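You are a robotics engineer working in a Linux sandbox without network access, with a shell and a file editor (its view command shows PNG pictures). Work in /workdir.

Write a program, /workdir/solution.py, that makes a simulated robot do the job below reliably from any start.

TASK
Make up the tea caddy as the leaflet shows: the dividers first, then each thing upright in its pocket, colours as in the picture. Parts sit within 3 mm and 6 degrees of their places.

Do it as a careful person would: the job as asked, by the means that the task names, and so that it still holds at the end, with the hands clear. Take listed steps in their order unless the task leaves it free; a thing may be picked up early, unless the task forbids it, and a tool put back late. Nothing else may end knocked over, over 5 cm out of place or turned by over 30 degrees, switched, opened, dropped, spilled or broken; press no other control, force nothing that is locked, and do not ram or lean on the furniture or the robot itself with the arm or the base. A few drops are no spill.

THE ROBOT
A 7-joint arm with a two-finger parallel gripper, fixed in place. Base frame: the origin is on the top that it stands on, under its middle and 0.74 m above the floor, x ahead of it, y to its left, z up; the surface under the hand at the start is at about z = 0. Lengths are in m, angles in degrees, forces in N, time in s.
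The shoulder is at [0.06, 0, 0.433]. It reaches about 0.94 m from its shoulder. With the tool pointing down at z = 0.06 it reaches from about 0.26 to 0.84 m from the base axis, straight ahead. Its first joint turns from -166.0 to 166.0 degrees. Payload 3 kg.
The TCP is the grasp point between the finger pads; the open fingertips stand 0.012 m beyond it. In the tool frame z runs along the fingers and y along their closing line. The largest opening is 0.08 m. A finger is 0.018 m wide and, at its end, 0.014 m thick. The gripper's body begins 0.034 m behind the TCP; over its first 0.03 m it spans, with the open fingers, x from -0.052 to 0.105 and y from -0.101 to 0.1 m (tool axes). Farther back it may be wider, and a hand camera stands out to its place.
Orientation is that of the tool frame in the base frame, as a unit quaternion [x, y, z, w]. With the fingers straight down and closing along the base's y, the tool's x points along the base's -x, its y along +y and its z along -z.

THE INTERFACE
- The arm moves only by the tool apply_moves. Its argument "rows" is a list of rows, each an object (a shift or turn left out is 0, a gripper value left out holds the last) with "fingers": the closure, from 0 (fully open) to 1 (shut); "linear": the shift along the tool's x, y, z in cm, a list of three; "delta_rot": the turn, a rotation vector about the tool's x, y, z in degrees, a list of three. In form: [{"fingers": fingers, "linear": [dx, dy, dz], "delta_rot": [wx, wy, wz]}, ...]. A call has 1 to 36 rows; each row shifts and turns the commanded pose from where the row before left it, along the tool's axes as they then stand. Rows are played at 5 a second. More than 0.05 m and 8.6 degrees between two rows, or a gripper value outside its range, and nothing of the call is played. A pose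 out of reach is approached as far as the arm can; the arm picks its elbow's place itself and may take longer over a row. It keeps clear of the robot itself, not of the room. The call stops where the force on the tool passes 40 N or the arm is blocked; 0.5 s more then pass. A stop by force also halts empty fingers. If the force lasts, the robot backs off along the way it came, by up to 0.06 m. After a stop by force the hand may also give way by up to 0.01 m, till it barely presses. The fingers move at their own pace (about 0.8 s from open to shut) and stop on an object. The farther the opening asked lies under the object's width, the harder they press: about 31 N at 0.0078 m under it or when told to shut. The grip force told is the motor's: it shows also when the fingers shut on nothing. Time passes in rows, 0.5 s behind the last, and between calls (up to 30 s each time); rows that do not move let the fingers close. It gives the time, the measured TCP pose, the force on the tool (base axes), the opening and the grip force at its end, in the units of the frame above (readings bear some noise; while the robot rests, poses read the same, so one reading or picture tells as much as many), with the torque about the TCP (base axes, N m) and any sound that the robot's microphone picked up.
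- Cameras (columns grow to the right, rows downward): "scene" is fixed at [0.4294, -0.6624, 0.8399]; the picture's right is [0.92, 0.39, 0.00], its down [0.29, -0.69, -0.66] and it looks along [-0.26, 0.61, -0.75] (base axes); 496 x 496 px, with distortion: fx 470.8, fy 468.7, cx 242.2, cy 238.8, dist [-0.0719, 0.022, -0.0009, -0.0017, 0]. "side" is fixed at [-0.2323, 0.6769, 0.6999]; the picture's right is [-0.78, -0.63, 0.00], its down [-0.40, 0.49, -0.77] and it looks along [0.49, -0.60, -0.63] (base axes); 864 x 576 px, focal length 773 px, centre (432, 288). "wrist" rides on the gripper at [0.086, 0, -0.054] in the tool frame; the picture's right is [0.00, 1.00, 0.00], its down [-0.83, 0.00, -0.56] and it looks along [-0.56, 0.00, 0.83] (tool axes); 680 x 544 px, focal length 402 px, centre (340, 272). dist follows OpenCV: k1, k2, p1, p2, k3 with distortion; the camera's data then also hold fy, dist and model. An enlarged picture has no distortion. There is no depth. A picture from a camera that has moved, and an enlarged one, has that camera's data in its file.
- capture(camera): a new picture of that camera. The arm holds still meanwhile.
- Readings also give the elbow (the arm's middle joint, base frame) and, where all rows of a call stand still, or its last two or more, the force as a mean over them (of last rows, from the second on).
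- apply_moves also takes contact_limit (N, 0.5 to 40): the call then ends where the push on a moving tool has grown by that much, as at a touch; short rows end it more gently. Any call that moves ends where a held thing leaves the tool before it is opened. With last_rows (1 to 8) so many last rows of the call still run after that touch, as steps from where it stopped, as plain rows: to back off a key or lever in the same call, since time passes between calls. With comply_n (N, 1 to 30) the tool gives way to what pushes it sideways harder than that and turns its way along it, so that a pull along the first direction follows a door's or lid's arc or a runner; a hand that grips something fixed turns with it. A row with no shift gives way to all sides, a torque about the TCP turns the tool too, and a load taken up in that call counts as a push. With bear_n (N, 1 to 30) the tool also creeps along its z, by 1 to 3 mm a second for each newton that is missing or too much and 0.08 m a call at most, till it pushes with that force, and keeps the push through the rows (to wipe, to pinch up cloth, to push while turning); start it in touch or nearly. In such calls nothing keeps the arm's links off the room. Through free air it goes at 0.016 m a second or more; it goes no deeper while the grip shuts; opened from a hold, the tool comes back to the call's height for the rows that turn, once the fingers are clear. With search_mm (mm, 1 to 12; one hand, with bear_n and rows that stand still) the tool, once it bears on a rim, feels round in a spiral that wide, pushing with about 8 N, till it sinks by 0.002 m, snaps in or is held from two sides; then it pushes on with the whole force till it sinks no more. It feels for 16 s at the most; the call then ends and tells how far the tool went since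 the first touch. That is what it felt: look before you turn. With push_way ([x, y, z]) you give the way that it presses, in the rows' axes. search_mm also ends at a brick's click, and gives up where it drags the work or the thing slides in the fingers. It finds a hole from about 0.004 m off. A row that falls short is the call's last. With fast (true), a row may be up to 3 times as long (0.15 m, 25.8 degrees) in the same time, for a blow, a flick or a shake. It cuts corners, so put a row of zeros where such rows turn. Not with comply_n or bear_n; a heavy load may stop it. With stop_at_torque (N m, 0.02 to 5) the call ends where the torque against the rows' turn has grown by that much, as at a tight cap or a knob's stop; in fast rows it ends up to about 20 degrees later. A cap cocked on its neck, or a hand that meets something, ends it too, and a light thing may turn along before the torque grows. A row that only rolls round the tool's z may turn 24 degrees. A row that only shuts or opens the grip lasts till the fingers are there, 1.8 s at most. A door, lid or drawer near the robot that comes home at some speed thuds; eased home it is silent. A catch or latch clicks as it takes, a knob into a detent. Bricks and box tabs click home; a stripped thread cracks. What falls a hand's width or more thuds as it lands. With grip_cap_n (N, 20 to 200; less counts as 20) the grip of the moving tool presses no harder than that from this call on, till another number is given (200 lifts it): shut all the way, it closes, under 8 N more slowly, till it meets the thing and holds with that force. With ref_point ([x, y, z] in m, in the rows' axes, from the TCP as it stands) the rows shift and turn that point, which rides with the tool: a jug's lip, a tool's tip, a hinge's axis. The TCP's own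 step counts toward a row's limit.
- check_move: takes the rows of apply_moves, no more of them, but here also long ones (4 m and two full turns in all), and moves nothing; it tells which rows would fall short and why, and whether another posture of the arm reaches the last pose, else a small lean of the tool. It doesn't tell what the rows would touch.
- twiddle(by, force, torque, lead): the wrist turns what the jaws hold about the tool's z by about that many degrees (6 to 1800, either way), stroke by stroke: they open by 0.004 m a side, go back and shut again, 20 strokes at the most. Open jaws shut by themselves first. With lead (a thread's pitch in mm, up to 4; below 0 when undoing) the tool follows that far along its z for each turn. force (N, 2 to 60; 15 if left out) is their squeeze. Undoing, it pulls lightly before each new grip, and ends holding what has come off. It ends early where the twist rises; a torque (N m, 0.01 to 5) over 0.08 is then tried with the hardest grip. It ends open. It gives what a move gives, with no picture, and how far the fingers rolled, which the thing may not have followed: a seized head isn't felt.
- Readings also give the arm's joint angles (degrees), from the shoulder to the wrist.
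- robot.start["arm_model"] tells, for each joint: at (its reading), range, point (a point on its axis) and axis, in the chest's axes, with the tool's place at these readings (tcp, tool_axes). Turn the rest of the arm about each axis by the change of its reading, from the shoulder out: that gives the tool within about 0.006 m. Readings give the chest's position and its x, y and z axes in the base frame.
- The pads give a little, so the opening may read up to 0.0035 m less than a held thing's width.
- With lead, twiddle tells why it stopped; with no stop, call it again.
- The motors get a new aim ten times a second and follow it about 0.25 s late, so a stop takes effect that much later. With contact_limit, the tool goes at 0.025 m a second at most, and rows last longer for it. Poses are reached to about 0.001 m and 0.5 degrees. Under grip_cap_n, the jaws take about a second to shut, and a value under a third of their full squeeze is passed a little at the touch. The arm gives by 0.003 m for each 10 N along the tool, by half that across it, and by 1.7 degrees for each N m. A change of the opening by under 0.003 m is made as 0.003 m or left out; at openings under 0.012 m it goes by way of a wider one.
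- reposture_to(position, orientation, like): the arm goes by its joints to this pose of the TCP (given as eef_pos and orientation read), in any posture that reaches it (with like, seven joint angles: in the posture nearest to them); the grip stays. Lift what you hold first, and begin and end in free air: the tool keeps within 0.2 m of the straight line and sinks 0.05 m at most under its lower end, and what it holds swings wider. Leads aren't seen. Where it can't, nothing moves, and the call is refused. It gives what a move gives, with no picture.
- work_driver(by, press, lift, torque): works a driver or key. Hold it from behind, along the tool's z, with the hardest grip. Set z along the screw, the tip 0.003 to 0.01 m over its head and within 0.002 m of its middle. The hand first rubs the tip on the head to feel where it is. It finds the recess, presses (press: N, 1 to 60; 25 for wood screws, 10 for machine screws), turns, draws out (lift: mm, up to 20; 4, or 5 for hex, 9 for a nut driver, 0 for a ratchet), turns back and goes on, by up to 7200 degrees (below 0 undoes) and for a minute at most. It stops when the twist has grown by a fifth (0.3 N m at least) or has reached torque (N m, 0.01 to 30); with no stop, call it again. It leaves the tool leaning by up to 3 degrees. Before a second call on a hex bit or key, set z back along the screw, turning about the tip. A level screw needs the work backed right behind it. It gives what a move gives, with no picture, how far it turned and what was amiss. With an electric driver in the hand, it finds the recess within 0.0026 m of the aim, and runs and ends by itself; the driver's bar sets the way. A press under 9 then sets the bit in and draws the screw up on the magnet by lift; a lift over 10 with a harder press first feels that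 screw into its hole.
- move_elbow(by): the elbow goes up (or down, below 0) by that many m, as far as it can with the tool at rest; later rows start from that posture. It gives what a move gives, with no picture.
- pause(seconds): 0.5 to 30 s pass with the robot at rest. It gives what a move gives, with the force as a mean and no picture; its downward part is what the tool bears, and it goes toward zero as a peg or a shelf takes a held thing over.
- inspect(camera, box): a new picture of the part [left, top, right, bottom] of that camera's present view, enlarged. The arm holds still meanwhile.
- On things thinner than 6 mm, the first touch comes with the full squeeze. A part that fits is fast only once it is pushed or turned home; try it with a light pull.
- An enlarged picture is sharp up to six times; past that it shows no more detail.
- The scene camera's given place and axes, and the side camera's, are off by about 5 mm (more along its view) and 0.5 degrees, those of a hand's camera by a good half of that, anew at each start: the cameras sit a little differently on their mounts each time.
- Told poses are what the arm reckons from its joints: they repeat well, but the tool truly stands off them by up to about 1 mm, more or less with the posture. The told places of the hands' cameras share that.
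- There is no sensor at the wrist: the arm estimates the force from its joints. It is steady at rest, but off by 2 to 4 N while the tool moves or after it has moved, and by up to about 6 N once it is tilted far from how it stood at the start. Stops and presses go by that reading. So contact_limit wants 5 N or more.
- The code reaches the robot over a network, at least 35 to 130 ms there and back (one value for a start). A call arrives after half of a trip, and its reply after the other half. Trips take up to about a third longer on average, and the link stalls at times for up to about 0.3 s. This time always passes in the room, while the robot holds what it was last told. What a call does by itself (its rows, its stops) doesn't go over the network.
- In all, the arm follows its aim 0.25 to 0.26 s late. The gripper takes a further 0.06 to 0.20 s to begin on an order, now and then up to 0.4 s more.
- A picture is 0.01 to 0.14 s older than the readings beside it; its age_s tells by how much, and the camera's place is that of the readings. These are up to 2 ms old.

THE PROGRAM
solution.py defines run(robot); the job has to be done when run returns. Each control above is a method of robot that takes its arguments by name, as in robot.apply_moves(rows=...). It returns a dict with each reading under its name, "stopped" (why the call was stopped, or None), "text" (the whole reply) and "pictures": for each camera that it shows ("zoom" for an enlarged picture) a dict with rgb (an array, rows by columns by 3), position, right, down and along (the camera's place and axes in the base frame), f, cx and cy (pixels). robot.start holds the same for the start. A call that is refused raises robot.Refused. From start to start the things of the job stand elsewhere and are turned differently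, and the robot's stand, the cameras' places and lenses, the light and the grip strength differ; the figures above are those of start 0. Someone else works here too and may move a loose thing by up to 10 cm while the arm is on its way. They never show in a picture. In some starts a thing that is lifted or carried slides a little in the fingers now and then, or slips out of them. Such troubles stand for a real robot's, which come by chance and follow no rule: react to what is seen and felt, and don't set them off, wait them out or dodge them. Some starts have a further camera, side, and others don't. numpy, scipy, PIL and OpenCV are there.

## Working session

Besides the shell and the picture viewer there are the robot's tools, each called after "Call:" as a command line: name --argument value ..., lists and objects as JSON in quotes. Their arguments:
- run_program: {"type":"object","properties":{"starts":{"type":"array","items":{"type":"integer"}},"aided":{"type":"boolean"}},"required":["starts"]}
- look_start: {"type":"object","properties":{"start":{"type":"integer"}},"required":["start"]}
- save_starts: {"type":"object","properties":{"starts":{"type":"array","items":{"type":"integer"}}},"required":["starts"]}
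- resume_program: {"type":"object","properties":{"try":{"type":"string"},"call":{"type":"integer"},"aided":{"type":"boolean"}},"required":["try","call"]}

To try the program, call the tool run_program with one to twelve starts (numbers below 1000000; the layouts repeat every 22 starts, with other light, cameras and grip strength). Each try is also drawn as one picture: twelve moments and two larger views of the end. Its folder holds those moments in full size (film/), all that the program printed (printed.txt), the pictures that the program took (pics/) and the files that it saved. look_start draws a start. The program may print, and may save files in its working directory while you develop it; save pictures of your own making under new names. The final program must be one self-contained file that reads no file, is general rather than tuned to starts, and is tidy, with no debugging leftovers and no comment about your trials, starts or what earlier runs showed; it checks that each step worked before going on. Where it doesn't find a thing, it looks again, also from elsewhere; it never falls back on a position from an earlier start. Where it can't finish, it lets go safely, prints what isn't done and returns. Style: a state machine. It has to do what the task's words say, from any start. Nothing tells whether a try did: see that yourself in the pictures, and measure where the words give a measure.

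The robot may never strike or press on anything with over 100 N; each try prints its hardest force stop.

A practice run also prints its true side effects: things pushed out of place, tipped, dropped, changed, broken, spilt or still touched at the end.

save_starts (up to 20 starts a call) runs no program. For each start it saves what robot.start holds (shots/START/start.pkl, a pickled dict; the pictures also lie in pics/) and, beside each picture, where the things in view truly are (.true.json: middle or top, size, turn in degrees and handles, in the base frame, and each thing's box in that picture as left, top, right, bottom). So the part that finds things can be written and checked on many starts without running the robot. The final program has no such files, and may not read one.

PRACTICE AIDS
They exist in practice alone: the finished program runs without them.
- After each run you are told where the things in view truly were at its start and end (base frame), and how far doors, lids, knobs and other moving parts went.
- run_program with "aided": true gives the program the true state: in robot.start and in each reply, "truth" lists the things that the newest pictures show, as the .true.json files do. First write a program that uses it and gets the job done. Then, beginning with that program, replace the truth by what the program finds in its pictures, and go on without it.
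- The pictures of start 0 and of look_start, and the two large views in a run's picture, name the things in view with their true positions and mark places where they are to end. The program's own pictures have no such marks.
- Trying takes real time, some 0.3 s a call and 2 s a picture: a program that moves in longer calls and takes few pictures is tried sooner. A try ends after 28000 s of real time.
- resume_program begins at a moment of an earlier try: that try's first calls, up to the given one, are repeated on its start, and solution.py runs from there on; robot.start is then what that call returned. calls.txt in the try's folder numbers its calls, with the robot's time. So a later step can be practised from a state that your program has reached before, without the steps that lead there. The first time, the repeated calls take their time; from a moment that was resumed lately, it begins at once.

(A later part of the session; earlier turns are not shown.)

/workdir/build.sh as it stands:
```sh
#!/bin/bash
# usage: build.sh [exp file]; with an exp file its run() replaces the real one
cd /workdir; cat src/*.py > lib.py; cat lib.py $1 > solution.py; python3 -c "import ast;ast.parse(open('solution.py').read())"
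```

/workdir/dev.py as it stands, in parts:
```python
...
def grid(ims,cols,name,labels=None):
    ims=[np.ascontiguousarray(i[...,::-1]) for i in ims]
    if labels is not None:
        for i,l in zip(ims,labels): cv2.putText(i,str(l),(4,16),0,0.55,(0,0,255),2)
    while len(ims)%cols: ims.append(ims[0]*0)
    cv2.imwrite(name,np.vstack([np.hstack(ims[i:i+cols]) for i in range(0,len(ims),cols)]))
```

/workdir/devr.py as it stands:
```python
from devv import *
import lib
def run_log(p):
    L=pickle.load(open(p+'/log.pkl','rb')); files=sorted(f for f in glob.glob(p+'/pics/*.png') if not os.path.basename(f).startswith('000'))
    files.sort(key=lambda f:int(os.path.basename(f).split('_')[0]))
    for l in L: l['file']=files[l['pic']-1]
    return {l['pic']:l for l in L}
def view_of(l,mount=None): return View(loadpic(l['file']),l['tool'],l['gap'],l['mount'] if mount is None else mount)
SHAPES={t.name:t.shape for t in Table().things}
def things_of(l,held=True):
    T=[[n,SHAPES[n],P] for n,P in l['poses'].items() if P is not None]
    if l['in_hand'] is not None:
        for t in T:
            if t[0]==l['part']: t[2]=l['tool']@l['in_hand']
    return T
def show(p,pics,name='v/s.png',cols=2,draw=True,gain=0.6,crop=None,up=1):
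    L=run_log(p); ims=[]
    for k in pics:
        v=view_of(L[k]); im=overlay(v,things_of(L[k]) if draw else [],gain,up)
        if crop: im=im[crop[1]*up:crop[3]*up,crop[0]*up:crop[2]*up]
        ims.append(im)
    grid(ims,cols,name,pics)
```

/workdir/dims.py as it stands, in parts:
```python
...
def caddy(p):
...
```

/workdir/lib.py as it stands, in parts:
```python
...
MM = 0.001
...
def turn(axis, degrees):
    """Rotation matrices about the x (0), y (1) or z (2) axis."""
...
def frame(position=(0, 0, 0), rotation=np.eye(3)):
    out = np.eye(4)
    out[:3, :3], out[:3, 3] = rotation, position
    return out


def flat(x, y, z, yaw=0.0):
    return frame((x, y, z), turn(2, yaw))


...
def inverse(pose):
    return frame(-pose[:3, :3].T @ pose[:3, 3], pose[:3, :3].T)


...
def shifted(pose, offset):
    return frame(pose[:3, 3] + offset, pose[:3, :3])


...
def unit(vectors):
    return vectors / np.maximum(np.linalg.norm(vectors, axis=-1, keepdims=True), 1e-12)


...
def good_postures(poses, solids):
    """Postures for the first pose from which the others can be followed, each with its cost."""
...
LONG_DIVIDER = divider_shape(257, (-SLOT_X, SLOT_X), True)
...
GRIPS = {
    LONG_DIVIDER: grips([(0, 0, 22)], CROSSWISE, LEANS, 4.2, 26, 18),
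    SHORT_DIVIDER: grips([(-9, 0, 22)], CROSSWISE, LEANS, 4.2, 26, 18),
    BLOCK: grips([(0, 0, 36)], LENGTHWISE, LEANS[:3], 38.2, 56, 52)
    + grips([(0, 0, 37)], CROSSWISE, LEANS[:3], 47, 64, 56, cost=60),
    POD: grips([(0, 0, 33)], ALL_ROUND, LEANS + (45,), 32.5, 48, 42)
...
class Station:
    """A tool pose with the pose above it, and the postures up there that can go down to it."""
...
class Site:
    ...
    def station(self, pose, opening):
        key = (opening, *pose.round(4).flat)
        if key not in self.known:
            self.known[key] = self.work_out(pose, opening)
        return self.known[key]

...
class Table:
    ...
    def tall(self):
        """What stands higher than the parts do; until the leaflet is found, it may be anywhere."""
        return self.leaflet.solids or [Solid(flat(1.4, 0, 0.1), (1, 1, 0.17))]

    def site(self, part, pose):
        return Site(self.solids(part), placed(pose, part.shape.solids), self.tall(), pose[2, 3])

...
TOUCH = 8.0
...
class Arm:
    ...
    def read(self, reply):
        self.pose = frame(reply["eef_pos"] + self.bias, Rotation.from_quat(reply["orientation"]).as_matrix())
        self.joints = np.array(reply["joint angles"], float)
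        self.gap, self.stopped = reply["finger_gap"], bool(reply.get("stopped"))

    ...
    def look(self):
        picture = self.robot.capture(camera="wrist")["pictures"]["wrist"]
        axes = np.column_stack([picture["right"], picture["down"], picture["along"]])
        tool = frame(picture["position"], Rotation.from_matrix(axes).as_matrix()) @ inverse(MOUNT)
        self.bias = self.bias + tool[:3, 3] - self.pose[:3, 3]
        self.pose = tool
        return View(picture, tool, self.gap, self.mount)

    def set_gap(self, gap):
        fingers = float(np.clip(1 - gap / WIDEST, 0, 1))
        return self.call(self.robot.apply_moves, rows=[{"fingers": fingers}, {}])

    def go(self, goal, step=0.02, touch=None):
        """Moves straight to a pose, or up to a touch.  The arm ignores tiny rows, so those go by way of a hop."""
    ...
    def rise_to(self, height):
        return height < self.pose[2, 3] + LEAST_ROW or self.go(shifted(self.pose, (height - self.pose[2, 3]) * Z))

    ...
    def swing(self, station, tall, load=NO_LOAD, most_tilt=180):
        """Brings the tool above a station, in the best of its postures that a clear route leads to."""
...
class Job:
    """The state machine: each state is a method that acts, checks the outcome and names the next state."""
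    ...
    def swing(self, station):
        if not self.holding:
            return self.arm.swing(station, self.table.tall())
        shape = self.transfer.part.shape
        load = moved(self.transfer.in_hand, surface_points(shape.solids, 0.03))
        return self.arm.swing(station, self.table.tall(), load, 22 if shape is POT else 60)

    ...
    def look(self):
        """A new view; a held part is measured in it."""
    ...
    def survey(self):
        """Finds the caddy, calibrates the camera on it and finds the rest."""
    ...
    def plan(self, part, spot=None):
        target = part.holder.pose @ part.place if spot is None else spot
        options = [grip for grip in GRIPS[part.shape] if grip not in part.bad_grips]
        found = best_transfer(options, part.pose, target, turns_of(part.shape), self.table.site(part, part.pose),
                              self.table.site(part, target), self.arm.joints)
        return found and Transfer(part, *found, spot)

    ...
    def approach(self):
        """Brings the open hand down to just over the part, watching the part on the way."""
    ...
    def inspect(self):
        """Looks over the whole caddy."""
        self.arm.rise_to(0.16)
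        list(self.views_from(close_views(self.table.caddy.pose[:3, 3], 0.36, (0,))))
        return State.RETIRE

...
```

```bash
cd /workdir; sed -i 's/the force on the tool changed by as much as was asked; the commanded pose now lies on the row.s line, as far along as the tool got/TOUCH/' runs/013*/printed.txt; sed -n 44,90p runs/013_start3/printed.txt | cut -c1-170; echo; grep -v "^   p[0-9]" runs/013_start8/printed.txt | grep -v "miss [2-9]" | cut -c1-150 | head -150
```

```text
   p25 held sup [0.8  0.84] gap 4.0 d [ 0.15  0.27  1.3  -0.53 -1.36 -0.08] err [ 1.96 -0.55  0.48] yaw 0.25 tilt 0.46/1
   p25 caddy sup [0.65] len 641 moved [-0.4   0.19  0.08 -0.06] err [ 1.41 -0.96 -0.75] yaw 0.22 tilt 0.02/0
   inserted [ 0.01  0.23  1.23 -0.4   0.25  0.03] F [2.3, -2.3, 3.8]
RELEASE long divider #76 t=115 cpu=18 
   p26 long divider sup [0.63] len 917 moved [-0.26  0.01  0.64  0.  ] err [ 1.7  -0.5   1.11] yaw 0.25 tilt 0.61/0
   p26 caddy sup [0.72] len 1225 moved [ 0.16  0.11 -0.19  0.07] err [ 1.57 -0.85 -0.94] yaw 0.29 tilt 0.02/0
   seat [ 0.14  0.42  2.05  0.22  0.59 -0.04]
CHOOSE long divider #79 t=118 cpu=18 
   plan left divider grip [-9.  0. 22.] yaw 360 lean -0 cost 231 
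APPROACH left divider #79 t=118 cpu=18 
   p27 left divider sup [0.51 0.45] len 609 moved [ 5.39 -1.89 -0.32  0.02] err [ 6.42 -0.73 -2.45] yaw -0.01 tilt 0.30/0
CHOOSE left divider #84 t=125 cpu=18 
   plan left divider grip [-9.  0. 22.] yaw 360 lean -0 cost 217 
APPROACH left divider #84 t=125 cpu=19 
   p28 left divider sup [0.38 0.4 ] len 609 moved [-0.15 -0.19  0.52 -0.1 ] err [ 6.47 -0.92 -1.93] yaw -0.11 tilt 0.73/0
   p29 left divider sup [0.31 0.57] len 451 moved [-4.78  6.41  0.82  0.03] err [ 1.54  5.36 -1.11] yaw -0.08 tilt 0.71/0
GRASP left divider #90 t=132 cpu=19 
   p30 held sup [0.52 0.55] gap 4.3 d [ 0.02  0.29  0.   -0.63  0.11 -0.11] err [ 1.35  5.4  -0.8 ] yaw -0.10 tilt 0.73/0
CARRY left divider #94 t=138 cpu=19 
ALIGN left divider #97 t=144 cpu=19 
   p31 held sup [0.49 0.68 0.69] gap 4.3 d [ 3.12  0.33 -2.3  -0.63 -1.4  -0.08] err [10.41 -0.51  1.25] yaw 0.35 tilt 1.32/1
   p31 caddy sup [0.67] len 1543 moved [-0.72  0.45  0.25 -0.03] err [ 0.91 -0.43 -0.69] yaw 0.26 tilt 0.22/0
   p32 held sup [0.76 0.76] gap 4.3 d [ 3.12  0.35 -2.33 -0.68 -1.37 -0.08] err [10.62 -0.24  1.61] yaw 0.07 tilt 0.55/1
   p32 caddy sup [0.75] len 1068 moved [-0.06 -0.19 -0.08  0.  ] err [ 0.87 -0.61 -0.77] yaw 0.26 tilt 0.28/0
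   p33 held sup [0.75 0.76] gap 4.3 d [ 3.11  0.33 -2.32 -0.64 -1.37 -0.11] err [10.22 -1.11  1.78] yaw 0.09 tilt 0.17/1
   p33 caddy sup [0.74] len 1056 moved [ 0.13 -0.16 -0.05  0.03] err [ 0.99 -0.77 -0.83] yaw 0.29 tilt 0.24/0
   p34 held sup [0.76 0.77] gap 4.3 d [ 3.01  0.35 -2.28 -0.68 -1.44 -0.09] err [10.11 -0.59  1.66] yaw -0.44 tilt 0.62/1
   p34 caddy sup [0.75] len 1048 moved [ 0.02  0.02 -0.06 -0.08] err [ 1.03 -0.76 -0.88] yaw 0.21 tilt 0.32/0
INSERT left divider #104 t=151 cpu=20 
   #105 apply_moves stopped: stopped in row 9: TOUCH z=0.0426 F=[2.1, -0.5, 0.9] gap=0.0043
   p35 held sup [0.5  0.81 0.82] gap 4.3 d [ 4.15  0.26 -1.9  -0.46 -5.81 -0.17] err [13.33 -0.22 -1.98] yaw -0.28 tilt 4.97/9
   p35 caddy sup [0.7] len 936 moved [-0.19 -0.2  -0.08  0.03] err [ 0.85 -0.95 -0.96] yaw 0.24 tilt 0.36/0
   inserted [ 2.33  0.78 14.08  0.31  4.6   0.47] F [0.9, -0.7, 0.8]
ALIGN left divider #107 t=155 cpu=20 miss 1
   p36 held sup [0.65 0.76 0.77] gap 4.3 d [ 4.56  0.29 -2.6  -0.54 -9.05 -0.2 ] err [13.62 -0.52 -1.15] yaw -0.34 tilt 8.13/9
   p36 caddy sup [0.73] len 1128 moved [ 0.01  0.28 -0.02 -0.03] err [ 0.85 -0.67 -0.98] yaw 0.21 tilt 0.33/0
   p37 held sup [0.57 0.67 0.67] gap 4.3 d [ 6.81  0.27 -1.72 -0.56 -6.34 -0.09] err [15.59 -0.89 -0.23] yaw 0.05 tilt 2.48/1
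   p37 caddy sup [0.75] len 1087 moved [ 0.39 -0.06 -0.15 -0.03] err [ 1.24 -0.74 -1.13] yaw 0.18 tilt 0.35/0
   p38 held sup [0.69 0.73] gap 4.3 d [ 7.89  0.3  -1.58 -0.57 -6.42 -0.12] err [16.78 -1.24 -1.08] yaw 0.02 tilt 0.09/4
   p38 caddy sup [0.7] len 1084 moved [-0.16 -0.3  -0.07 -0.1 ] err [ 1.11 -1.07 -1.2 ] yaw 0.08 tilt 0.45/0
   p39 held sup [0.56 0.56] gap 4.3 d [ 6.79  0.27 -1.71 -0.57 -6.33 -0.06] err [16.05 -0.95 -1.36] yaw -0.07 tilt 0.73/4
   p39 caddy sup [0.71] len 1084 moved [-0.25 -0.01  0.15  0.01] err [ 0.88 -1.08 -1.05] yaw 0.09 tilt 0.54/0
INSERT left divider #114 t=160 cpu=20 miss 1
   #115 apply_moves stopped: stopped in row 8: TOUCH z=0.0456 F=[1.8, -1.4, 1.2] gap=0.0043
   p40 held sup [0.65 0.71] gap 4.3 d [ 7.66  0.3  -1.51 -0.6  -6.47  0.01] err [17.47 -0.22 -1.39] yaw 0.02 tilt 0.88/6
   p40 caddy sup [0.7] len 984 moved [ 0.28 -0.03 -0.18 -0.04] err [ 1.18 -1.1  -1.23] yaw 0.05 tilt 0.61/0
   inserted [ 0.14  0.91 17.03  0.06  0.27 -0.03] F [0.4, -0.2, 1.9]

SURVEY  #0 t=0 cpu=0 
   mount [ 1.54  1.73  0.86 -0.02 -0.39  0.14]
   caddy [298.53 151.2   -0.95] -94.4 facing 18.7
   leaflet [452.8  104.68   1.55] -89.1 
   tub [ 295.02 -389.11   -4.38] -0.1 
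   long divider [390.77 455.31   2.9 ] 90.0 
   left divider None  facing 0.0
   right divider None  facing 0.0
   pod block [210.83 517.81   2.75] 90.0 
   purple pod [ 177.74 -170.78    2.92] -0.0 
   gold pod [ 239.55 -266.02    2.61] -0.0 
   teal pod [ 115.17 -167.1     0.12] 0.0 
   red carton [ 358.63 -266.03    2.52] -1.2 
   yellow carton [370.77 -59.1    2.83] -90.1 
   blue carton [ 370.71 -122.82    2.89] -90.0 
   green carton [ 290.58 -257.89    2.54] -170.4 
   sugar pot [210.74 385.61   2.86] 90.0 
   lid [310.96 385.5    2.87] 90.0 
   left cup [273.6  -69.69   3.46] -0.3 
   right cup [ 273.58 -159.73    3.63] -0.6 
CHOOSE  #23 t=28 cpu=14 
FIND  #23 t=28 cpu=14 
CHOOSE  #42 t=68 cpu=16 
FIND  #42 t=68 cpu=16 
CHOOSE  #61 t=96 cpu=18 
   plan long divider grip [ 0.  0. 22.] yaw 360 lean -0 cost 134 
APPROACH long divider #61 t=96 cpu=18 
GRASP long divider #67 t=105 cpu=19 
CARRY long divider #71 t=110 cpu=19 
ALIGN long divider #74 t=115 cpu=19 
INSERT long divider #81 t=121 cpu=19 
   #82 apply_moves stopped: stopped in row 5: TOUCH z=0.0526 F=[0.7, -0.3, 1.6] gap=0.0042
   inserted [ 0.27 -0.18 20.75 -0.67  0.14  0.41] F [1.2, -1.2, -1.7]
ALIGN long divider #84 t=124 cpu=20 miss 1
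INSERT long divider #91 t=128 cpu=20 miss 1
   #92 apply_moves stopped: stopped in row 10: TOUCH z=0.0442 F=[1.7, -1.7, -0.2] gap=0.0042
   inserted [ 0.49  0.4  13.32  3.1   0.01 -0.19] F [1.7, 0.2, -1.6]
   #102 apply_moves stopped: stopped in row 14: TOUCH z=0.0319 F=[1.3, 0.8, 2.3] gap=0.0042
   inserted [ 0.1  -0.09  1.1   0.04  0.07 -0.14] F [1.3, 0.8, 2.3]
   seat [-0.06  0.42  0.28 -0.09 -0.22  0.  ]
   plan left divider grip [-9.  0. 22.] yaw 180 lean -0 cost 244 
APPROACH left divider #106 t=142 cpu=21 
GRASP left divider #113 t=152 cpu=21 
CARRY left divider #117 t=157 cpu=21 
ALIGN left divider #120 t=161 cpu=22 
INSERT left divider #127 t=167 cpu=22 
   #128 apply_moves stopped: stopped in row 14: TOUCH z=0.0339 F=[-0.1, -0.6, 1.2] gap=0.0039
   inserted [ 0.16  0.03  1.36 -0.11 -0.12  0.1 ] F [-0.1, -0.6, 1.2]
RELEASE left divider #129 t=171 cpu=22 
   seat [-0.12  0.26  1.34  0.33 -0.03  0.03]
CHOOSE left divider #132 t=174 cpu=22 
   plan right divider grip [-9.  0. 22.] yaw 180 lean -0 cost 215 
APPROACH right divider #132 t=174 cpu=23 
GRASP right divider #138 t=182 cpu=23 
CARRY right divider #142 t=187 cpu=23 
ALIGN right divider #145 t=193 cpu=23 
INSERT right divider #152 t=199 cpu=23 
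   #153 apply_moves stopped: stopped in row 14: TOUCH z=0.0326 F=[1.7, -0.2, 2.5] gap=0.0039
   inserted [ 0.59  0.24  1.53 -0.1  -0.09 -0.04] F [1.7, -0.2, 2.5]
RELEASE right divider #154 t=202 cpu=23 
   seat [-0.53  0.55  1.68  0.25 -0.01 -0.05]
CHOOSE right divider #157 t=206 cpu=23 
   plan pod block grip [ 0.  0. 36.] yaw 90 lean 12 cost 153 
APPROACH pod block #157 t=206 cpu=24 
GRASP pod block #164 t=215 cpu=24 
CARRY pod block #168 t=220 cpu=24 
ALIGN pod block #171 t=224 cpu=24 
INSERT pod block #174 t=228 cpu=24 
   inserted [ 0.35 -0.46  0.68  0.12 -0.5   0.14] F [0.8, 0.7, 6.2]
RELEASE pod block #176 t=231 cpu=25 
   seat [ 0.36 -0.19  0.69  0.1   0.18  0.13]
CHOOSE pod block #179 t=234 cpu=25 
   plan purple pod grip [ 0.   0.  37.5] yaw 270 lean 34 cost 510 
APPROACH purple pod #179 t=234 cpu=26 
GRASP purple pod #187 t=249 cpu=26 
CARRY purple pod #191 t=253 cpu=26 
ALIGN purple pod #194 t=260 cpu=27 
INSERT purple pod #197 t=262 cpu=27 
   inserted [-0.12 -0.11 -0.66 -0.25 -0.06  0.35] F [2.4, 1.1, -0.7]
RELEASE purple pod #199 t=265 cpu=27 
   seat [ 0.05  0.25 -1.5   0.11 -0.2   0.  ]
CHOOSE purple pod #202 t=268 cpu=27 
   plan gold pod grip [ 0.   0.  37.5] yaw 180 lean 12 cost 301 
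APPROACH gold pod #202 t=268 cpu=29 
GRASP gold pod #210 t=282 cpu=29 
CARRY gold pod #214 t=287 cpu=29 
ALIGN gold pod #216 t=292 cpu=29 
INSERT gold pod #229 t=300 cpu=30 
   inserted [-0.18 -0.   -0.52  0.33 -0.01 -0.21] F [1.1, -0.4, 0.9]
RELEASE gold pod #231 t=303 cpu=30 
   seat [-1.29 -0.05 -1.37 -0.02  0.44  0.  ]
CHOOSE gold pod #234 t=306 cpu=30 
   plan teal pod grip [ 0.  0. 33.] yaw 270 lean 45 cost 550 
APPROACH teal pod #234 t=306 cpu=31 
GRASP teal pod #241 t=318 cpu=31 
CARRY teal pod #245 t=323 cpu=31 
ALIGN teal pod #250 t=335 cpu=32 
INSERT teal pod #259 t=341 cpu=32 
   inserted [-0.04  0.03 -1.85  0.17  0.22 -0.04] F [-0.3, -2.2, 0.8]
RELEASE teal pod #261 t=344 cpu=32 
   seat [-0.08 -0.34 -2.47 -0.23  0.17 -0.  ]
CHOOSE teal pod #264 t=346 cpu=32 
   plan red carton grip [ 0.  0. 58.] yaw 360 lean -0 cost 71 
APPROACH red carton #264 t=346 cpu=32 
GRASP red carton #272 t=360 cpu=33 
red carton: the fingers did not close on it
CHOOSE red carton #276 t=366 cpu=33 
FIND  #276 t=366 cpu=33 
CHOOSE  #289 t=383 cpu=34 
   plan red carton grip [ 0.  0. 58.] yaw 360 lean -0 cost 67 
APPROACH red carton #289 t=383 cpu=34 
GRASP red carton #295 t=391 cpu=34 
red carton: the fingers did not close on it
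CHOOSE red carton #299 t=398 cpu=34 
FIND  #299 t=398 cpu=34 
CHOOSE  #309 t=410 cpu=35 
   plan red carton grip [ 0.  0. 58.] yaw 360 lean -0 cost 65 
APPROACH red carton #309 t=410 cpu=35 
GRASP red carton #315 t=419 cpu=35 
red carton: the fingers did not close on it
CHOOSE red carton #319 t=426 cpu=35 
FIND  #319 t=426 cpu=35 
CHOOSE  #329 t=438 cpu=35 
   plan red carton grip [ 0.  0. 58.] yaw 180 lean -0 cost 131 
APPROACH red carton #329 t=438 cpu=36 
GRASP red carton #335 t=446 cpu=36 
red carton: the fingers did not close on it
CHOOSE red carton #339 t=453 cpu=36 
FIND  #339 t=453 cpu=36 
CHOOSE  #352 t=471 cpu=37 
   plan red carton grip [ 0.  0. 58.] yaw 360 lean -0 cost 67 
APPROACH red carton #352 t=471 cpu=37 
GRASP red carton #358 t=479 cpu=37 
red carton: the fingers did not close on it
CHOOSE red carton #362 t=486 cpu=37 
FIND  #362 t=486 cpu=37 
CHOOSE  #375 t=503 cpu=38 
   plan red carton grip [ 0.  0. 58.] yaw 180 lean -0 cost 161 
APPROACH red carton #375 t=503 cpu=38 
GRASP red carton #381 t=511 cpu=38 
   #382 apply_moves stopped: stopped in row 6: TOUCH z=0.0768 F=[0.7, -1.2, 1.1] gap=0.0638
red carton: the fingers were stopped beside it
CHOOSE red carton #384 t=515 cpu=38 
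   plan yellow carton grip [ 0.  0. 58.] yaw 360 lean -0 cost 195 
APPROACH yellow carton #384 t=515 cpu=39 
GRASP yellow carton #390 t=524 cpu=39 
yellow carton: the fingers did not close on it
CHOOSE yellow carton #394 t=531 cpu=39 
FIND  #394 t=531 cpu=39 
CHOOSE  #404 t=543 cpu=40 
```

```bash
cd /workdir && python3 - <<'EOF'
from devr import *
show('runs/013_start3',[27,28,29,35],draw=False)
L=run_log('runs/013_start8')
print([(k,l['part']) for k,l in L.items() if l['part'] in('red carton','lid','sugar pot')][:30])
EOF
grep -n -A22 "plan sugar pot" runs/013_start8/printed.txt | cut -c1-170 | head -70
```

```text
[(93, 'red carton'), (94, 'red carton'), (99, 'red carton'), (100, 'red carton'), (104, 'red carton'), (105, 'red carton'), (109, 'red carton'), (110, 'red carton'), (115, 'red carton'), (116, 'red carton'), (121, 'red carton'), (122, 'red carton'), (252, 'sugar pot'), (253, 'sugar pot'), (254, 'sugar pot'), (255, 'sugar pot'), (256, 'sugar pot'), (257, 'sugar pot'), (258, 'sugar pot'), (259, 'sugar pot'), (260, 'sugar pot'), (261, 'lid'), (262, 'lid'), (263, 'lid'), (264, 'lid'), (265, 'lid'), (266, 'lid'), (267, 'lid'), (268, 'lid'), (269, 'lid')]
445:   plan sugar pot grip [ 0.  0. 43.] yaw 90 lean -0 cost 126 
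446-APPROACH sugar pot #875 t=1210 cpu=72 
447-   p252 sugar pot sup [0.77] len 825 moved [-0.93 -0.4   0.2  -0.08] err [-0.06  0.17 -0.94] yaw -0.12 tilt 0.38/0
448-   p253 sugar pot sup [0.68] len 667 moved [-0.54  0.23  0.01  0.07] err [-0.6   0.4  -0.93] yaw -0.05 tilt 0.39/0
449-GRASP sugar pot #882 t=1219 cpu=72 
450-   p254 held sup [0.5  0.49] gap 74.2 d [-0.48  0.09  0.24 -0.36 -0.01 -0.06] err [-1.42  0.75 -0.71] yaw -0.20 tilt 0.43/0
451-CARRY sugar pot #886 t=1229 cpu=73 
452-ALIGN sugar pot #889 t=1234 cpu=73 
453-   p255 held sup [0.48 0.53] gap 74.2 d [-0.23  0.02  0.3  -0.24  0.07 -0.06] err [-0.82 -0.03 -1.07] yaw -0.28 tilt 0.53/1
454-   p255 caddy sup [0.73] len 672 moved [-0.05 -0.29 -0.03 -0.05] err [-0.24  0.18 -0.75] yaw -0.37 tilt 0.19/0
455-   p256 held sup [0.48 0.51] gap 74.2 d [-0.08 -0.13  0.2  -0.28  0.14 -0.12] err [-1.04  0.74 -0.69] yaw -0.18 tilt 0.16/0
456-   p256 caddy sup [0.57] len 508 moved [-1.17 -0.32 -0.37  0.18] err [-1.4  -0.11 -1.12] yaw -0.20 tilt 0.29/0
457-   p257 held sup [0.5  0.51] gap 74.2 d [-0.06 -0.26  0.18 -0.29  0.15 -0.14] err [-1.09  1.39 -1.2 ] yaw -0.16 tilt 0.17/0
458-   p257 caddy sup [0.65] len 232 moved [ 0.17  0.04 -0.21  0.02] err [-1.24 -0.07 -1.33] yaw -0.18 tilt 0.28/0
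459-   p258 held sup [0.49 0.49] gap 74.2 d [-0.07 -0.21  0.2  -0.31  0.14 -0.16] err [-0.51  0.84 -1.11] yaw -0.13 tilt 0.19/0
460-   p258 caddy sup [0.68] len 240 moved [-0.06  0.06 -0.03 -0.05] err [-1.29 -0.01 -1.36] yaw -0.22 tilt 0.29/0
461-INSERT sugar pot #896 t=1240 cpu=73 
462-   p259 held sup [0.66 0.66] gap 74.2 d [ 0.95 -0.08 -0.33 -0.24  0.29  0.07] err [ 0.29  0.14 -0.06] yaw -0.70 tilt 0.20/0
463-   p259 caddy sup [0.81] len 184 moved [-0.09  0.01  0.09  0.08] err [-1.37 -0.   -1.27] yaw -0.14 tilt 0.30/0
464-   inserted [ 0.84 -0.86  1.14  0.06 -0.1  -0.56] F [-0.2, -0.5, 0.9]
465-RELEASE sugar pot #898 t=1244 cpu=73 
466-   p260 sugar pot sup [0.85] len 698 moved [ 0.19  0.32 -0.11  0.28] err [ 0.48  0.46 -0.17] yaw -0.42 tilt 0.19/0
467-   p260 caddy sup [0.76] len 928 moved [ 1.07  0.3   0.57 -0.24] err [-0.31  0.27 -0.7 ] yaw -0.38 tilt 0.18/0
```

View /workdir/v/s.png

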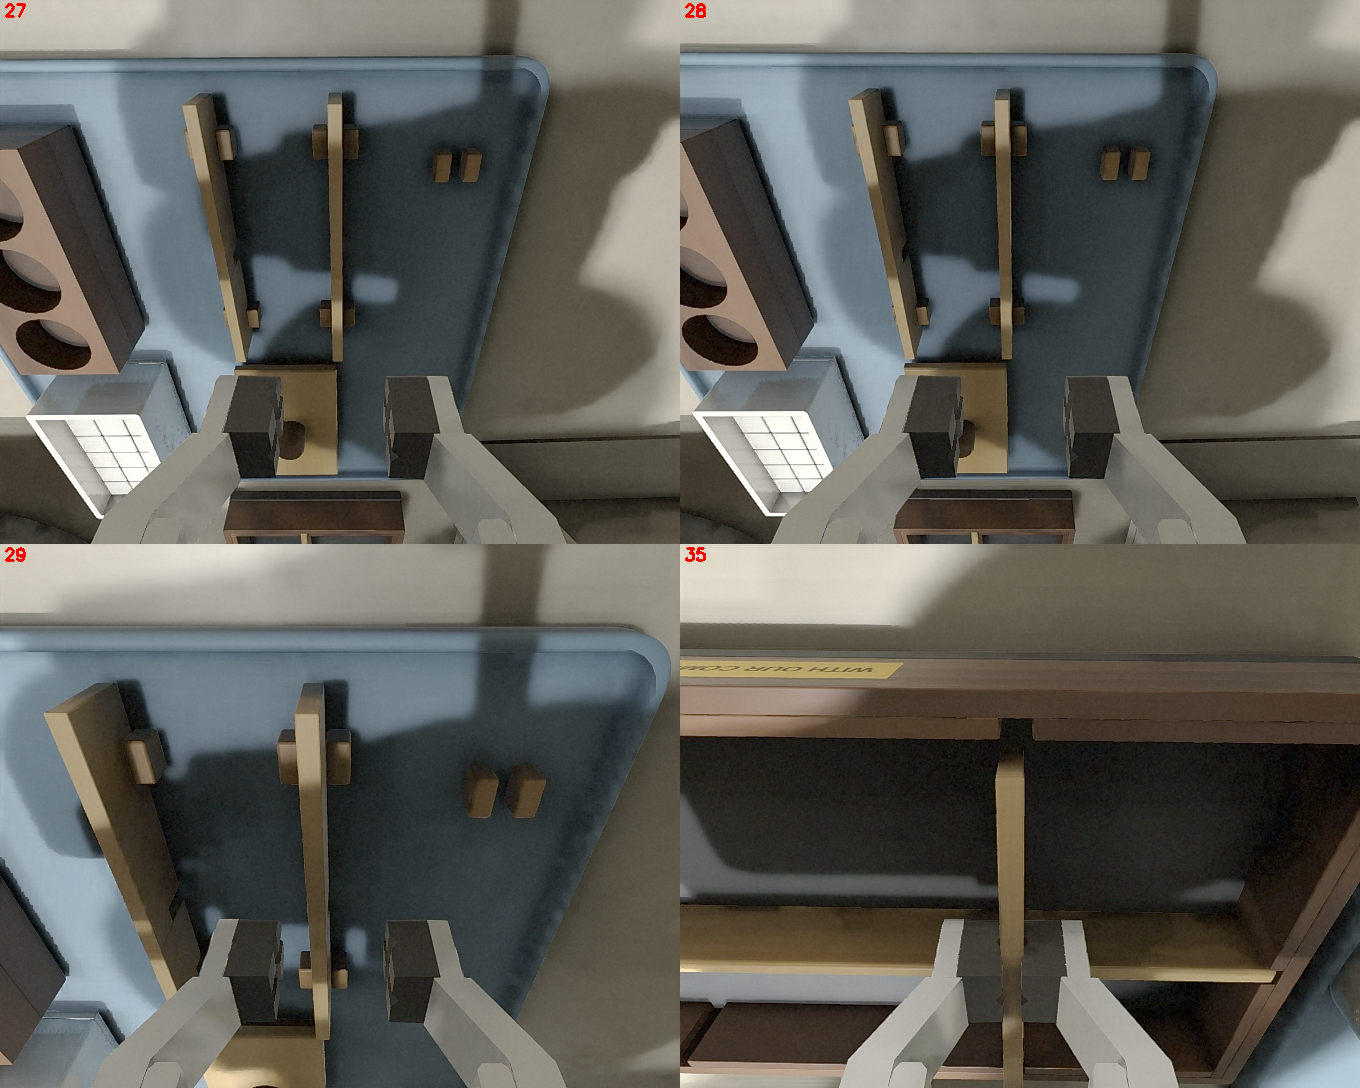

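```bash
cd /workdir; grep -n "held" runs/013_start8/printed.txt | awk '{print $2}' | head -60 | tr '\n' ' '; python3 - <<'EOF'
from devr import *
L=run_log('runs/013_start8')
print([(k,l['part'][:6],l['in_hand'] is not None) for k,l in L.items() if 54<k<95])
def pick(n,j): return [k for k,l in L.items() if l['part']==n and l['in_hand'] is not None][j]
ks=[pick('pod block',2),pick('gold pod',3),pick('sugar pot',2),pick('lid',1),94,100]
ims=[(255*(view_of(L[k]).image/255)**0.7).astype(np.uint8)[90:544,110:570] for k in ks]
grid(ims,3,'v/s.png',ks)
EOF
```

```text
p22 p23 p24 p25 p26 p27 p28 p29 p30 p31 p32 p33 p34 p35 p36 p37 p41 p42 p43 p44 p45 p46 p50 p51 p52 p53 p54 p55 p59 p60 p61 p62 p66 p67 p68 p69 p73 p74 p75 p76 p77 p78 p79 p80 p81 p85 p86 p87 p88 p89 p90 p91 p254 p255 p256 p257 p258 p259 p263 p264 [(55, 'right ', True), (56, 'right ', False), (57, 'pod bl', False), (58, 'pod bl', False), (59, 'pod bl', True), (60, 'pod bl', True), (61, 'pod bl', True), (62, 'pod bl', True), (63, 'pod bl', False), (64, 'purple', False), (65, 'purple', False), (66, 'purple', True), (67, 'purple', True), (68, 'purple', True), (69, 'purple', True), (70, 'purple', False), (71, 'gold p', False), (72, 'gold p', False), (73, 'gold p', True), (74, 'gold p', True), (75, 'gold p', True), (76, 'gold p', True), (77, 'gold p', True), (78, 'gold p', True), (79, 'gold p', True), (80, 'gold p', True), (81, 'gold p', True), (82, 'gold p', False), (83, 'teal p', False), (84, 'teal p', False), (85, 'teal p', True), (86, 'teal p', True), (87, 'teal p', True), (88, 'teal p', True), (89, 'teal p', True), (90, 'teal p', True), (91, 'teal p', True), (92, 'teal p', False), (93, 'red ca', False), (94, 'red ca', False)]
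```

View /workdir/v/s.png

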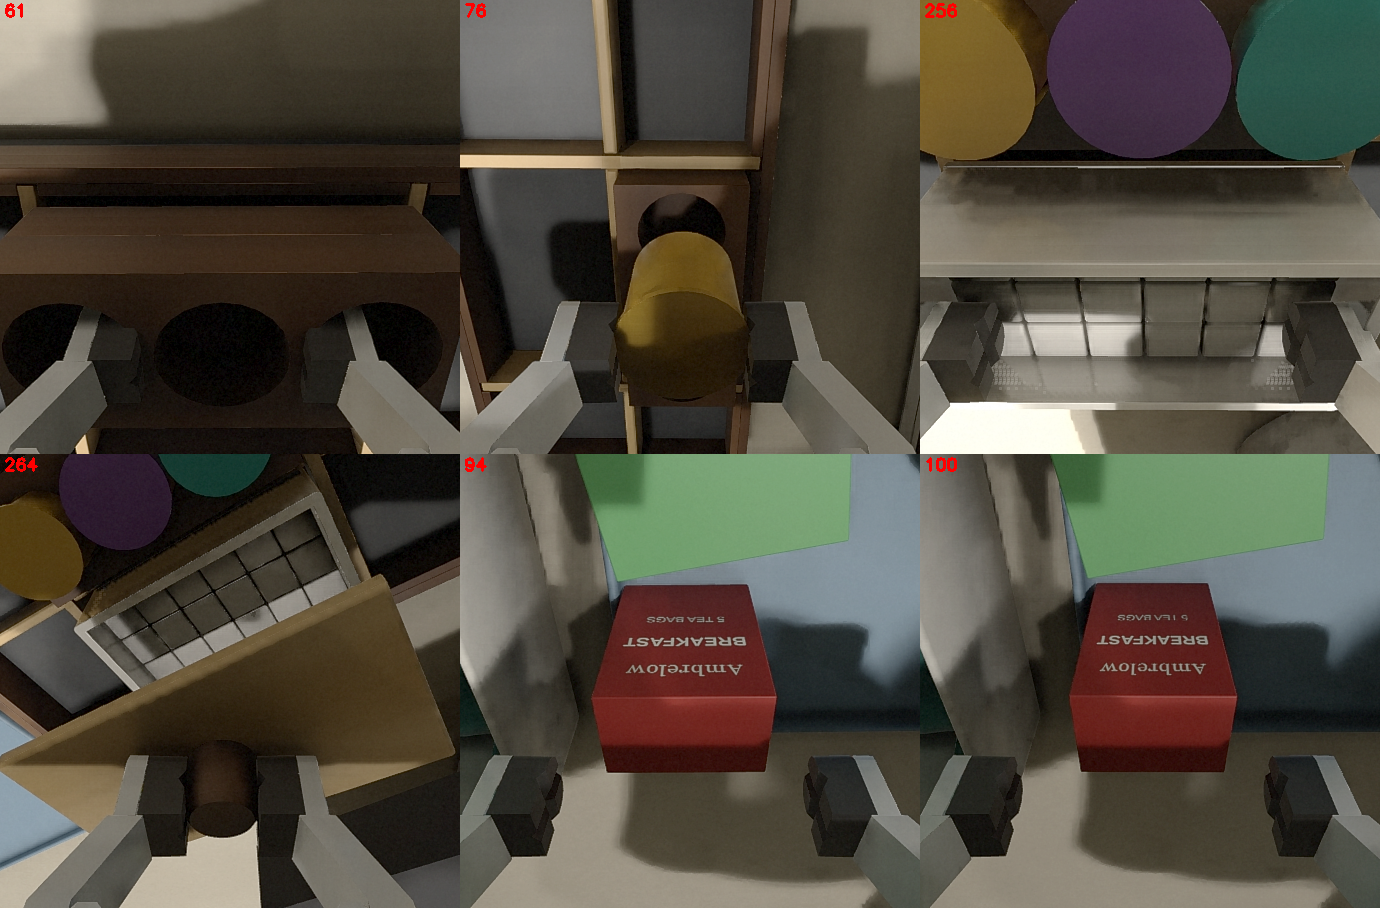

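```bash
cd /workdir && cat > exp/e6.py <<'EOF'

import pickle
np.set_printoptions(precision=2, suppress=True, linewidth=200)
U = np.array([1000] * 3 + [57.3] * 3)
def run(robot):
    job = Job(robot); job.survey(); arm, T = job.arm, job.table; P = {p.name: p for p in T.parts}
    def rows(r, **k):
        rep = robot.apply_moves(rows=r, **k); arm.read(rep); return rep
    def take(p, yaws=None):
        p.bad_grips = [g for g in GRIPS[p.shape] if g.cost > 0 or (yaws and round(abs(g.tool[0, 0])) not in yaws)]
        job.transfer = job.plan(p, p.pose); print(p.name, job.approach()); g = job.transfer.grip
        arm.go(p.pose @ g.tool, 4 * MM, TOUCH); return g
    for name, ask in (('red carton', 47.2), ('yellow carton', 46.3), ('blue carton', 45), ('green carton', 43)):
        g = take(P[name]); down = arm.pose
        r = rows([{'fingers': 1 - ask / 80}, {}]); print(name, ask, r['finger_gap'], r['grasp_force'], r['text'][:300] if ask > 47 else '')
        arm.rise_to(0.13); r = rows([{}]); print('  up', r['finger_gap'], r['grasp_force'], r['wrist_force'], [t['centre'] for t in robot.capture(camera='wrist')['truth'] if 'carton' in t['name']])
        arm.go(down, 0.01, TOUCH); arm.set_gap(0.064); arm.rise_to(0.16); arm.look()
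    # hysteresis
    lid = P['lid']; g = take(lid); arm.set_gap(0); arm.rise_to(0.13)
    st = T.site(lid, T.caddy.pose @ flat(0, 0, 0.04)).station(T.caddy.pose @ flat(0, 0, 0.04) @ GRIPS[LONG_DIVIDER][0].tool, 0.02)
    arm.swing(st, T.tall()); arm.go(shifted(arm.pose, -0.03 * Z)); print('joints', arm.joints)
    base = arm.look().tool; cmd = np.zeros(6)
    def step(label, d, hop=0.4, dither=0):
        nonlocal cmd
        d = np.array(d, float); cmd += d
        r = [{'linear': [d[0] / 10, d[1] / 10, -hop], 'delta_rot': [d[3], d[4], d[5] + dither]}, {'linear': [0, 0, hop], 'delta_rot': [0, 0, -dither]}]
        rep = rows(r); j = arm.joints.copy(); now = arm.look().tool; e = inverse(base) @ now
        print(label, 'cmd', cmd[[0, 1, 5]], 'err', np.r_[e[:3, 3], Rotation.from_matrix(e[:3, :3]).as_rotvec()] * U - cmd, j)
    for d in [0, .2, .2, .2, .2, .2, -.2, -.2, -.2, -.2, -.2, -.2, .2, .2]: step('yaw', [0, 0, 0, 0, 0, d])
    for d in [.2, .2, .2, -.2, -.2, -.2]: step('dith+', [0, 0, 0, 0, 0, d], dither=2)
    for d in [.2, .2, -.2, -.2]: step('dith-', [0, 0, 0, 0, 0, d], dither=-2)
    for d in [.3, .3, .3, -.3, -.3, -.3]: step('x', [d, 0, 0, 0, 0, 0])
    for d in [.3, .3, .3, -.3, -.3, -.3]: step('y', [0, d, 0, 0, 0, 0])
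    # the lid's underside
    arm.rise_to(0.15); out = []
    sc = robot.start['pictures']['scene']; cam = np.array(sc['position'])
    for k, (tip, spin) in enumerate(((0, 0), (90, 0))):
        at = np.array([0.40, -0.33, 0.47]); z = unit(cam - at); z = unit(np.cross(z, X)) * np.sign(np.cross(z, X)[2] * -1) if tip else unit(z * (1, 1, 0.0))
        for roll in (0, 90, 180, 270):
            x = unit(np.cross(np.cross(z, X), z)); R = np.column_stack([x, np.cross(z, x), z]) @ turn(2, roll); pose = frame(at, R)
            q, c = good_postures([pose], T.tall())
            if len(c) and arm.swing(Station(pose, pose, q, c), T.tall()):
                d = at + 0.02 * z - cam; u = sc['f'] * (d @ sc['right']) / (d @ sc['along']) + sc['cx']; v = sc['f'] * (d @ sc['down']) / (d @ sc['along']) + sc['cy']
                r = robot.inspect(camera='scene', box=[u - 75, v - 75, u + 75, v + 75]); out.append((arm.pose, r['pictures']['zoom'])); print('shown', tip, roll)
                if len(out) > 2 * k + 1: break
    pickle.dump(out, open('lid.pkl', 'wb'))
EOF
./build.sh exp/e6.py
```

```text
(no output)
```

Call:
run_program --starts '[3]' --aided true

```text
start 3: the program crashed; ended at 213 s after 195 calls; force stops 0; side effects: tea lid is still touched; picture: runs/014_start3/film.png
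truly, at the start (base frame, m): tea caddy middle [0.319, 0.0, 0.016], turned 89.0 degrees; long divider middle [0.39, 0.305, 0.015], turned -90.0 degrees; sugar pot lid middle [0.31, 0.235, 0.018], turned -90.0 degrees; short divider middle [0.34, 0.37, 0.015], turned -90.0 degrees; short divider middle [0.29, 0.37, 0.015], turned -90.0 degrees; purple coffee pod middle [0.202, -0.383, 0.02], turned -84.0 degrees; gold coffee pod middle [0.113, -0.329, 0.016], turned 32.0 degrees; teal coffee pod middle [0.262, -0.403, 0.02], turned -166.0 degrees; sugar pot middle [0.21, 0.235, 0.024], turned -90.0 degrees; pod block middle [0.21, 0.367, 0.021], turned -90.0 degrees; tea cup middle [0.284, -0.197, 0.035], turned -169.0 degrees; tea cup middle [0.273, -0.31, 0.035], turned -90.0 degrees; mint tea carton middle [0.37, -0.401, 0.036], turned -90.0 degrees; breakfast tea carton middle [0.37, -0.337, 0.036], turned -90.0 degrees; camomile tea carton middle [0.37, -0.209, 0.036], turned -90.0 degrees; jasmine tea carton middle [0.37, -0.273, 0.036], turned -90.0 degrees
truly, at the end (base frame, m): tea caddy middle [0.319, 0.0, 0.016], turned 89.0 degrees; long divider middle [0.39, 0.305, 0.015], turned -90.0 degrees; sugar pot lid middle [0.403, -0.319, 0.469], turned 154.0 degrees; short divider middle [0.34, 0.37, 0.015], turned -90.0 degrees; short divider middle [0.29, 0.37, 0.015], turned -90.0 degrees; purple coffee pod middle [0.202, -0.383, 0.02], turned -84.0 degrees; gold coffee pod middle [0.113, -0.329, 0.016], turned 32.0 degrees; teal coffee pod middle [0.262, -0.403, 0.02], turned -166.0 degrees; sugar pot middle [0.21, 0.235, 0.024], turned -90.0 degrees; pod block middle [0.21, 0.367, 0.021], turned -90.0 degrees; tea cup middle [0.284, -0.197, 0.035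], turned -169.0 degrees; tea cup middle [0.273, -0.31, 0.035], turned -90.0 degrees; mint tea carton middle [0.369, -0.402, 0.036], turned -90.0 degrees; breakfast tea carton middle [0.37, -0.337, 0.036], turned -90.0 degrees; camomile tea carton middle [0.371, -0.209, 0.036], turned -90.0 degrees; jasmine tea carton middle [0.371, -0.273, 0.036], turned -90.0 degrees
36 -0.    0.19  0.13  0.06 -0.28] [  -6.6   27.2   -5.7  150.  -138.2   -3.9   37.4]
dith- cmd [0.  0.  0.6] err [0.79 0.22 0.11 0.18 0.07 0.  ] [  -6.8   27.1   -5.6  150.1 -137.8   -3.8   37.4]
dith- cmd [0.  0.  0.4] err [ 0.62 -0.29  0.24 -0.09  0.23 -0.22] [  -5.6   27.3   -6.6  150.  -137.4   -4.2   36.9]
dith- cmd [0.  0.  0.2] err [ 0.51 -0.19  0.14 -0.12  0.23 -0.14] [  -5.5   27.3   -6.7  150.  -137.3   -4.2   36.6]
x cmd [0.3 0.  0.2] err [ 0.21 -0.38  0.13 -0.11  0.22 -0.14] [  -5.6   27.3   -6.7  150.  -137.2   -4.2   36.5]
x cmd [0.6 0.  0.2] err [ 0.21 -0.49  0.04 -0.12  0.23 -0.14] [  -5.5   27.3   -6.8  150.  -137.    -4.3   36.2]
x cmd [0.9 0.  0.2] err [ 0.01 -0.27 -0.66 -0.12  0.23 -0.15] [  -5.4   27.1   -6.9  150.1 -136.9   -4.3   36.1]
x cmd [0.6 0.  0.2] err [ 0.31 -0.39 -0.36 -0.12  0.23 -0.14] [  -5.6   27.2   -6.8  150.1 -136.7   -4.3   35.9]
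x cmd [0.3 0.  0.2] err [ 0.32 -0.38 -0.35 -0.12  0.24 -0.14] [  -5.6   27.2   -6.8  150.1 -136.6   -4.3   35.8]
x cmd [-0.   0.   0.2] err [ 0.42 -0.28 -0.25 -0.12  0.24 -0.14] [  -5.5   27.2   -6.8  150.1 -136.4   -4.2   35.6]
y cmd [-0.   0.3  0.2] err [ 0.41 -0.87 -0.36 -0.12  0.23 -0.15] [  -5.5   27.2   -6.8  150.1 -136.3   -4.2   35.5]
y cmd [-0.   0.6  0.2] err [ 0.93 -0.19 -0.54 -0.11  0.24 -0.14] [  -5.9   27.1   -6.6  150.3 -136.4   -4.1   35.3]
y cmd [-0.   0.9  0.2] err [ 0.23 -0.   -0.25 -0.11  0.23 -0.13] [  -5.9   27.    -6.6  150.4 -136.1   -4.    35.2]
y cmd [-0.   0.6  0.2] err [ 0.62 -0.1   0.05 -0.12  0.23 -0.13] [  -6.    27.1   -6.6  150.4 -136.    -4.    35. ]
y cmd [-0.   0.3  0.2] err [ 0.32  0.18  0.34 -0.1   0.22 -0.13] [  -6.    27.1   -6.5  150.4 -135.9   -4.    34.9]
y cmd [-0.  -0.   0.2] err [ 0.11  0.18  0.22 -0.1   0.22 -0.12] [  -5.9   27.1   -6.6  150.4 -135.7   -4.1   34.7]
Traceback (most recent call last):
  File "solution.py", line 1762, in run
    r = robot.inspect(camera='scene', box=[u - 75, v - 75, u + 75, v + 75]); out.append((arm.pose, r['pictures']['zoom'])); print('shown', tip, roll)
Refused: -41.50695585334171 is not a number from 0 to 496
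```

```bash
cd /workdir && head -38 runs/014_start3/printed.txt | cut -c1-420; tail -3 runs/014_start3/calls.txt
```

```text
red carton State.GRASP
red carton 47.2 0.0479 2.8 t: 49.3
eef_pos: [0.3702, -0.3378, 0.0599]
orientation: [0.708, 0.706, -0.003, -0.003]
wrist_force: [0.6, 0.1, 1.2]
mean force: [0.78, 0.31, 1.33]
moment: [-0.01, -0.06, 0.1]
finger_gap: 0.0479
grasp_force: 2.8
joint angles: [78.6, -51.2, -137.5, 130.9, -79.5, 32.8, 96.2]
elbow: [0.0582, -0.2901, 0.
  up 0.0479 3.0 [1.0, 0.6, 1.0] [[0.37, -0.401, 0.036], [0.37, -0.337, 0.106], [0.37, -0.209, 0.036], [0.37, -0.273, 0.036]]
yellow carton State.GRASP
yellow carton 46.3 0.0475 5.2 
  up 0.0475 5.6 [0.9, -0.2, 1.5] [[0.37, -0.401, 0.036], [0.37, -0.337, 0.036], [0.37, -0.209, 0.105], [0.37, -0.273, 0.036]]
blue carton State.GRASP
blue carton 45 0.0472 12.0 
  up 0.0472 11.8 [2.2, -0.5, 1.0] [[0.37, -0.401, 0.036], [0.37, -0.337, 0.036], [0.371, -0.209, 0.036], [0.37, -0.273, 0.105]]
green carton State.GRASP
green carton 43 0.0469 23.1 
  up 0.0469 22.6 [1.8, -0.2, 0.5] [[0.369, -0.401, 0.105], [0.37, -0.337, 0.036], [0.371, -0.209, 0.036], [0.371, -0.273, 0.036]]
lid State.GRASP
joints [  -6.9   27.2   -5.7  150.4 -136.    -3.8   34.6]
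yaw cmd [0. 0. 0.] err [ 0.31 -0.25 -0.38 -0.01  0.01 -0.03] [  -6.7   27.1   -6.   150.3 -135.8   -4.    34.4]
yaw cmd [0.  0.  0.2] err [-0.29 -0.03 -0.48 -0.01  0.01 -0.23] [  -6.7   27.    -6.   150.5 -135.7   -4.    34.3]
yaw cmd [0.  0.  0.4] err [ 0.33 -0.23  0.03  0.02  0.02  0.07] [  -7.1   27.1   -5.7  150.5 -135.4   -3.8   34.4]
yaw cmd [0.  0.  0.6] err [ 0.72 -0.62 -0.17  0.02  0.02 -0.14] [  -7.1   27.1   -5.8  150.5 -135.3   -3.8   34.1]
yaw cmd [0.  0.  0.8] err [ 0.23 -0.32 -0.27  0.01  0.02 -0.33] [  -7.1   27.    -5.8  150.6 -135.1   -3.8   34. ]
yaw cmd [0. 0. 1.] err [ 0.22 -0.38 -0.1   0.02 -0.   -0.03] [  -7.3   27.1   -5.7  150.6 -134.8   -3.7   34.1]
yaw cmd [0.  0.  0.8] err [ 0.51 -0.68 -0.51  0.02 -0.01  0.17] [  -7.2   27.    -5.9  150.6 -134.6   -3.8   33.8]
yaw cmd [0.  0.  0.6] err [ 0.11 -0.31 -0.1   0.02 -0.   -0.14] [  -7.3   27.    -5.7  150.6 -134.7   -3.7   33.5]
yaw cmd [0.  0.  0.4] err [ 0.21 -0.52  0.01  0.02  0.01  0.07] [  -7.3   27.    -5.8  150.6 -134.6   -3.7   33.3]
yaw cmd [0.  0.  0.2] err [ 0.66 -0.67 -0.25  0.01 -0.03 -0.23] [  -7.3   27.    -5.8  150.6 -134.7   -3.8   32.9]
yaw cmd [0. 0. 0.] err [-0.01 -0.25 -0.11  0.02 -0.01 -0.04] [  -7.3   27.    -5.7  150.7 -134.5   -3.7   32.8]
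yaw cmd [ 0.   0.  -0.2] err [ 0.4   0.23 -0.2   0.02 -0.    0.16] [  -7.7   27.    -5.6  150.8 -134.6   -3.6   32.6]
yaw cmd [0. 0. 0.] err [ 0.29  0.01 -0.21  0.03 -0.01 -0.02] [  -7.7   27.    -5.5  150.8 -134.4   -3.6   32.5]
yaw cmd [0.  0.  0.2] err [ 0.1  -0.08 -0.1   0.01 -0.   -0.22] [  -7.6   27.    -5.6  150.8 -134.2   -3.6   32.3]
dith+ cmd [0.  0.  0.4] err [ 0.2  -0.27  0.08  0.03 -0.01 -0.04] [  -7.8   27.    -5.5  150.8 -133.9   -3.5   32.3]
176 209.8 s reposture_to
177 211.4 s reposture_to
178 212.7 s apply_moves
```

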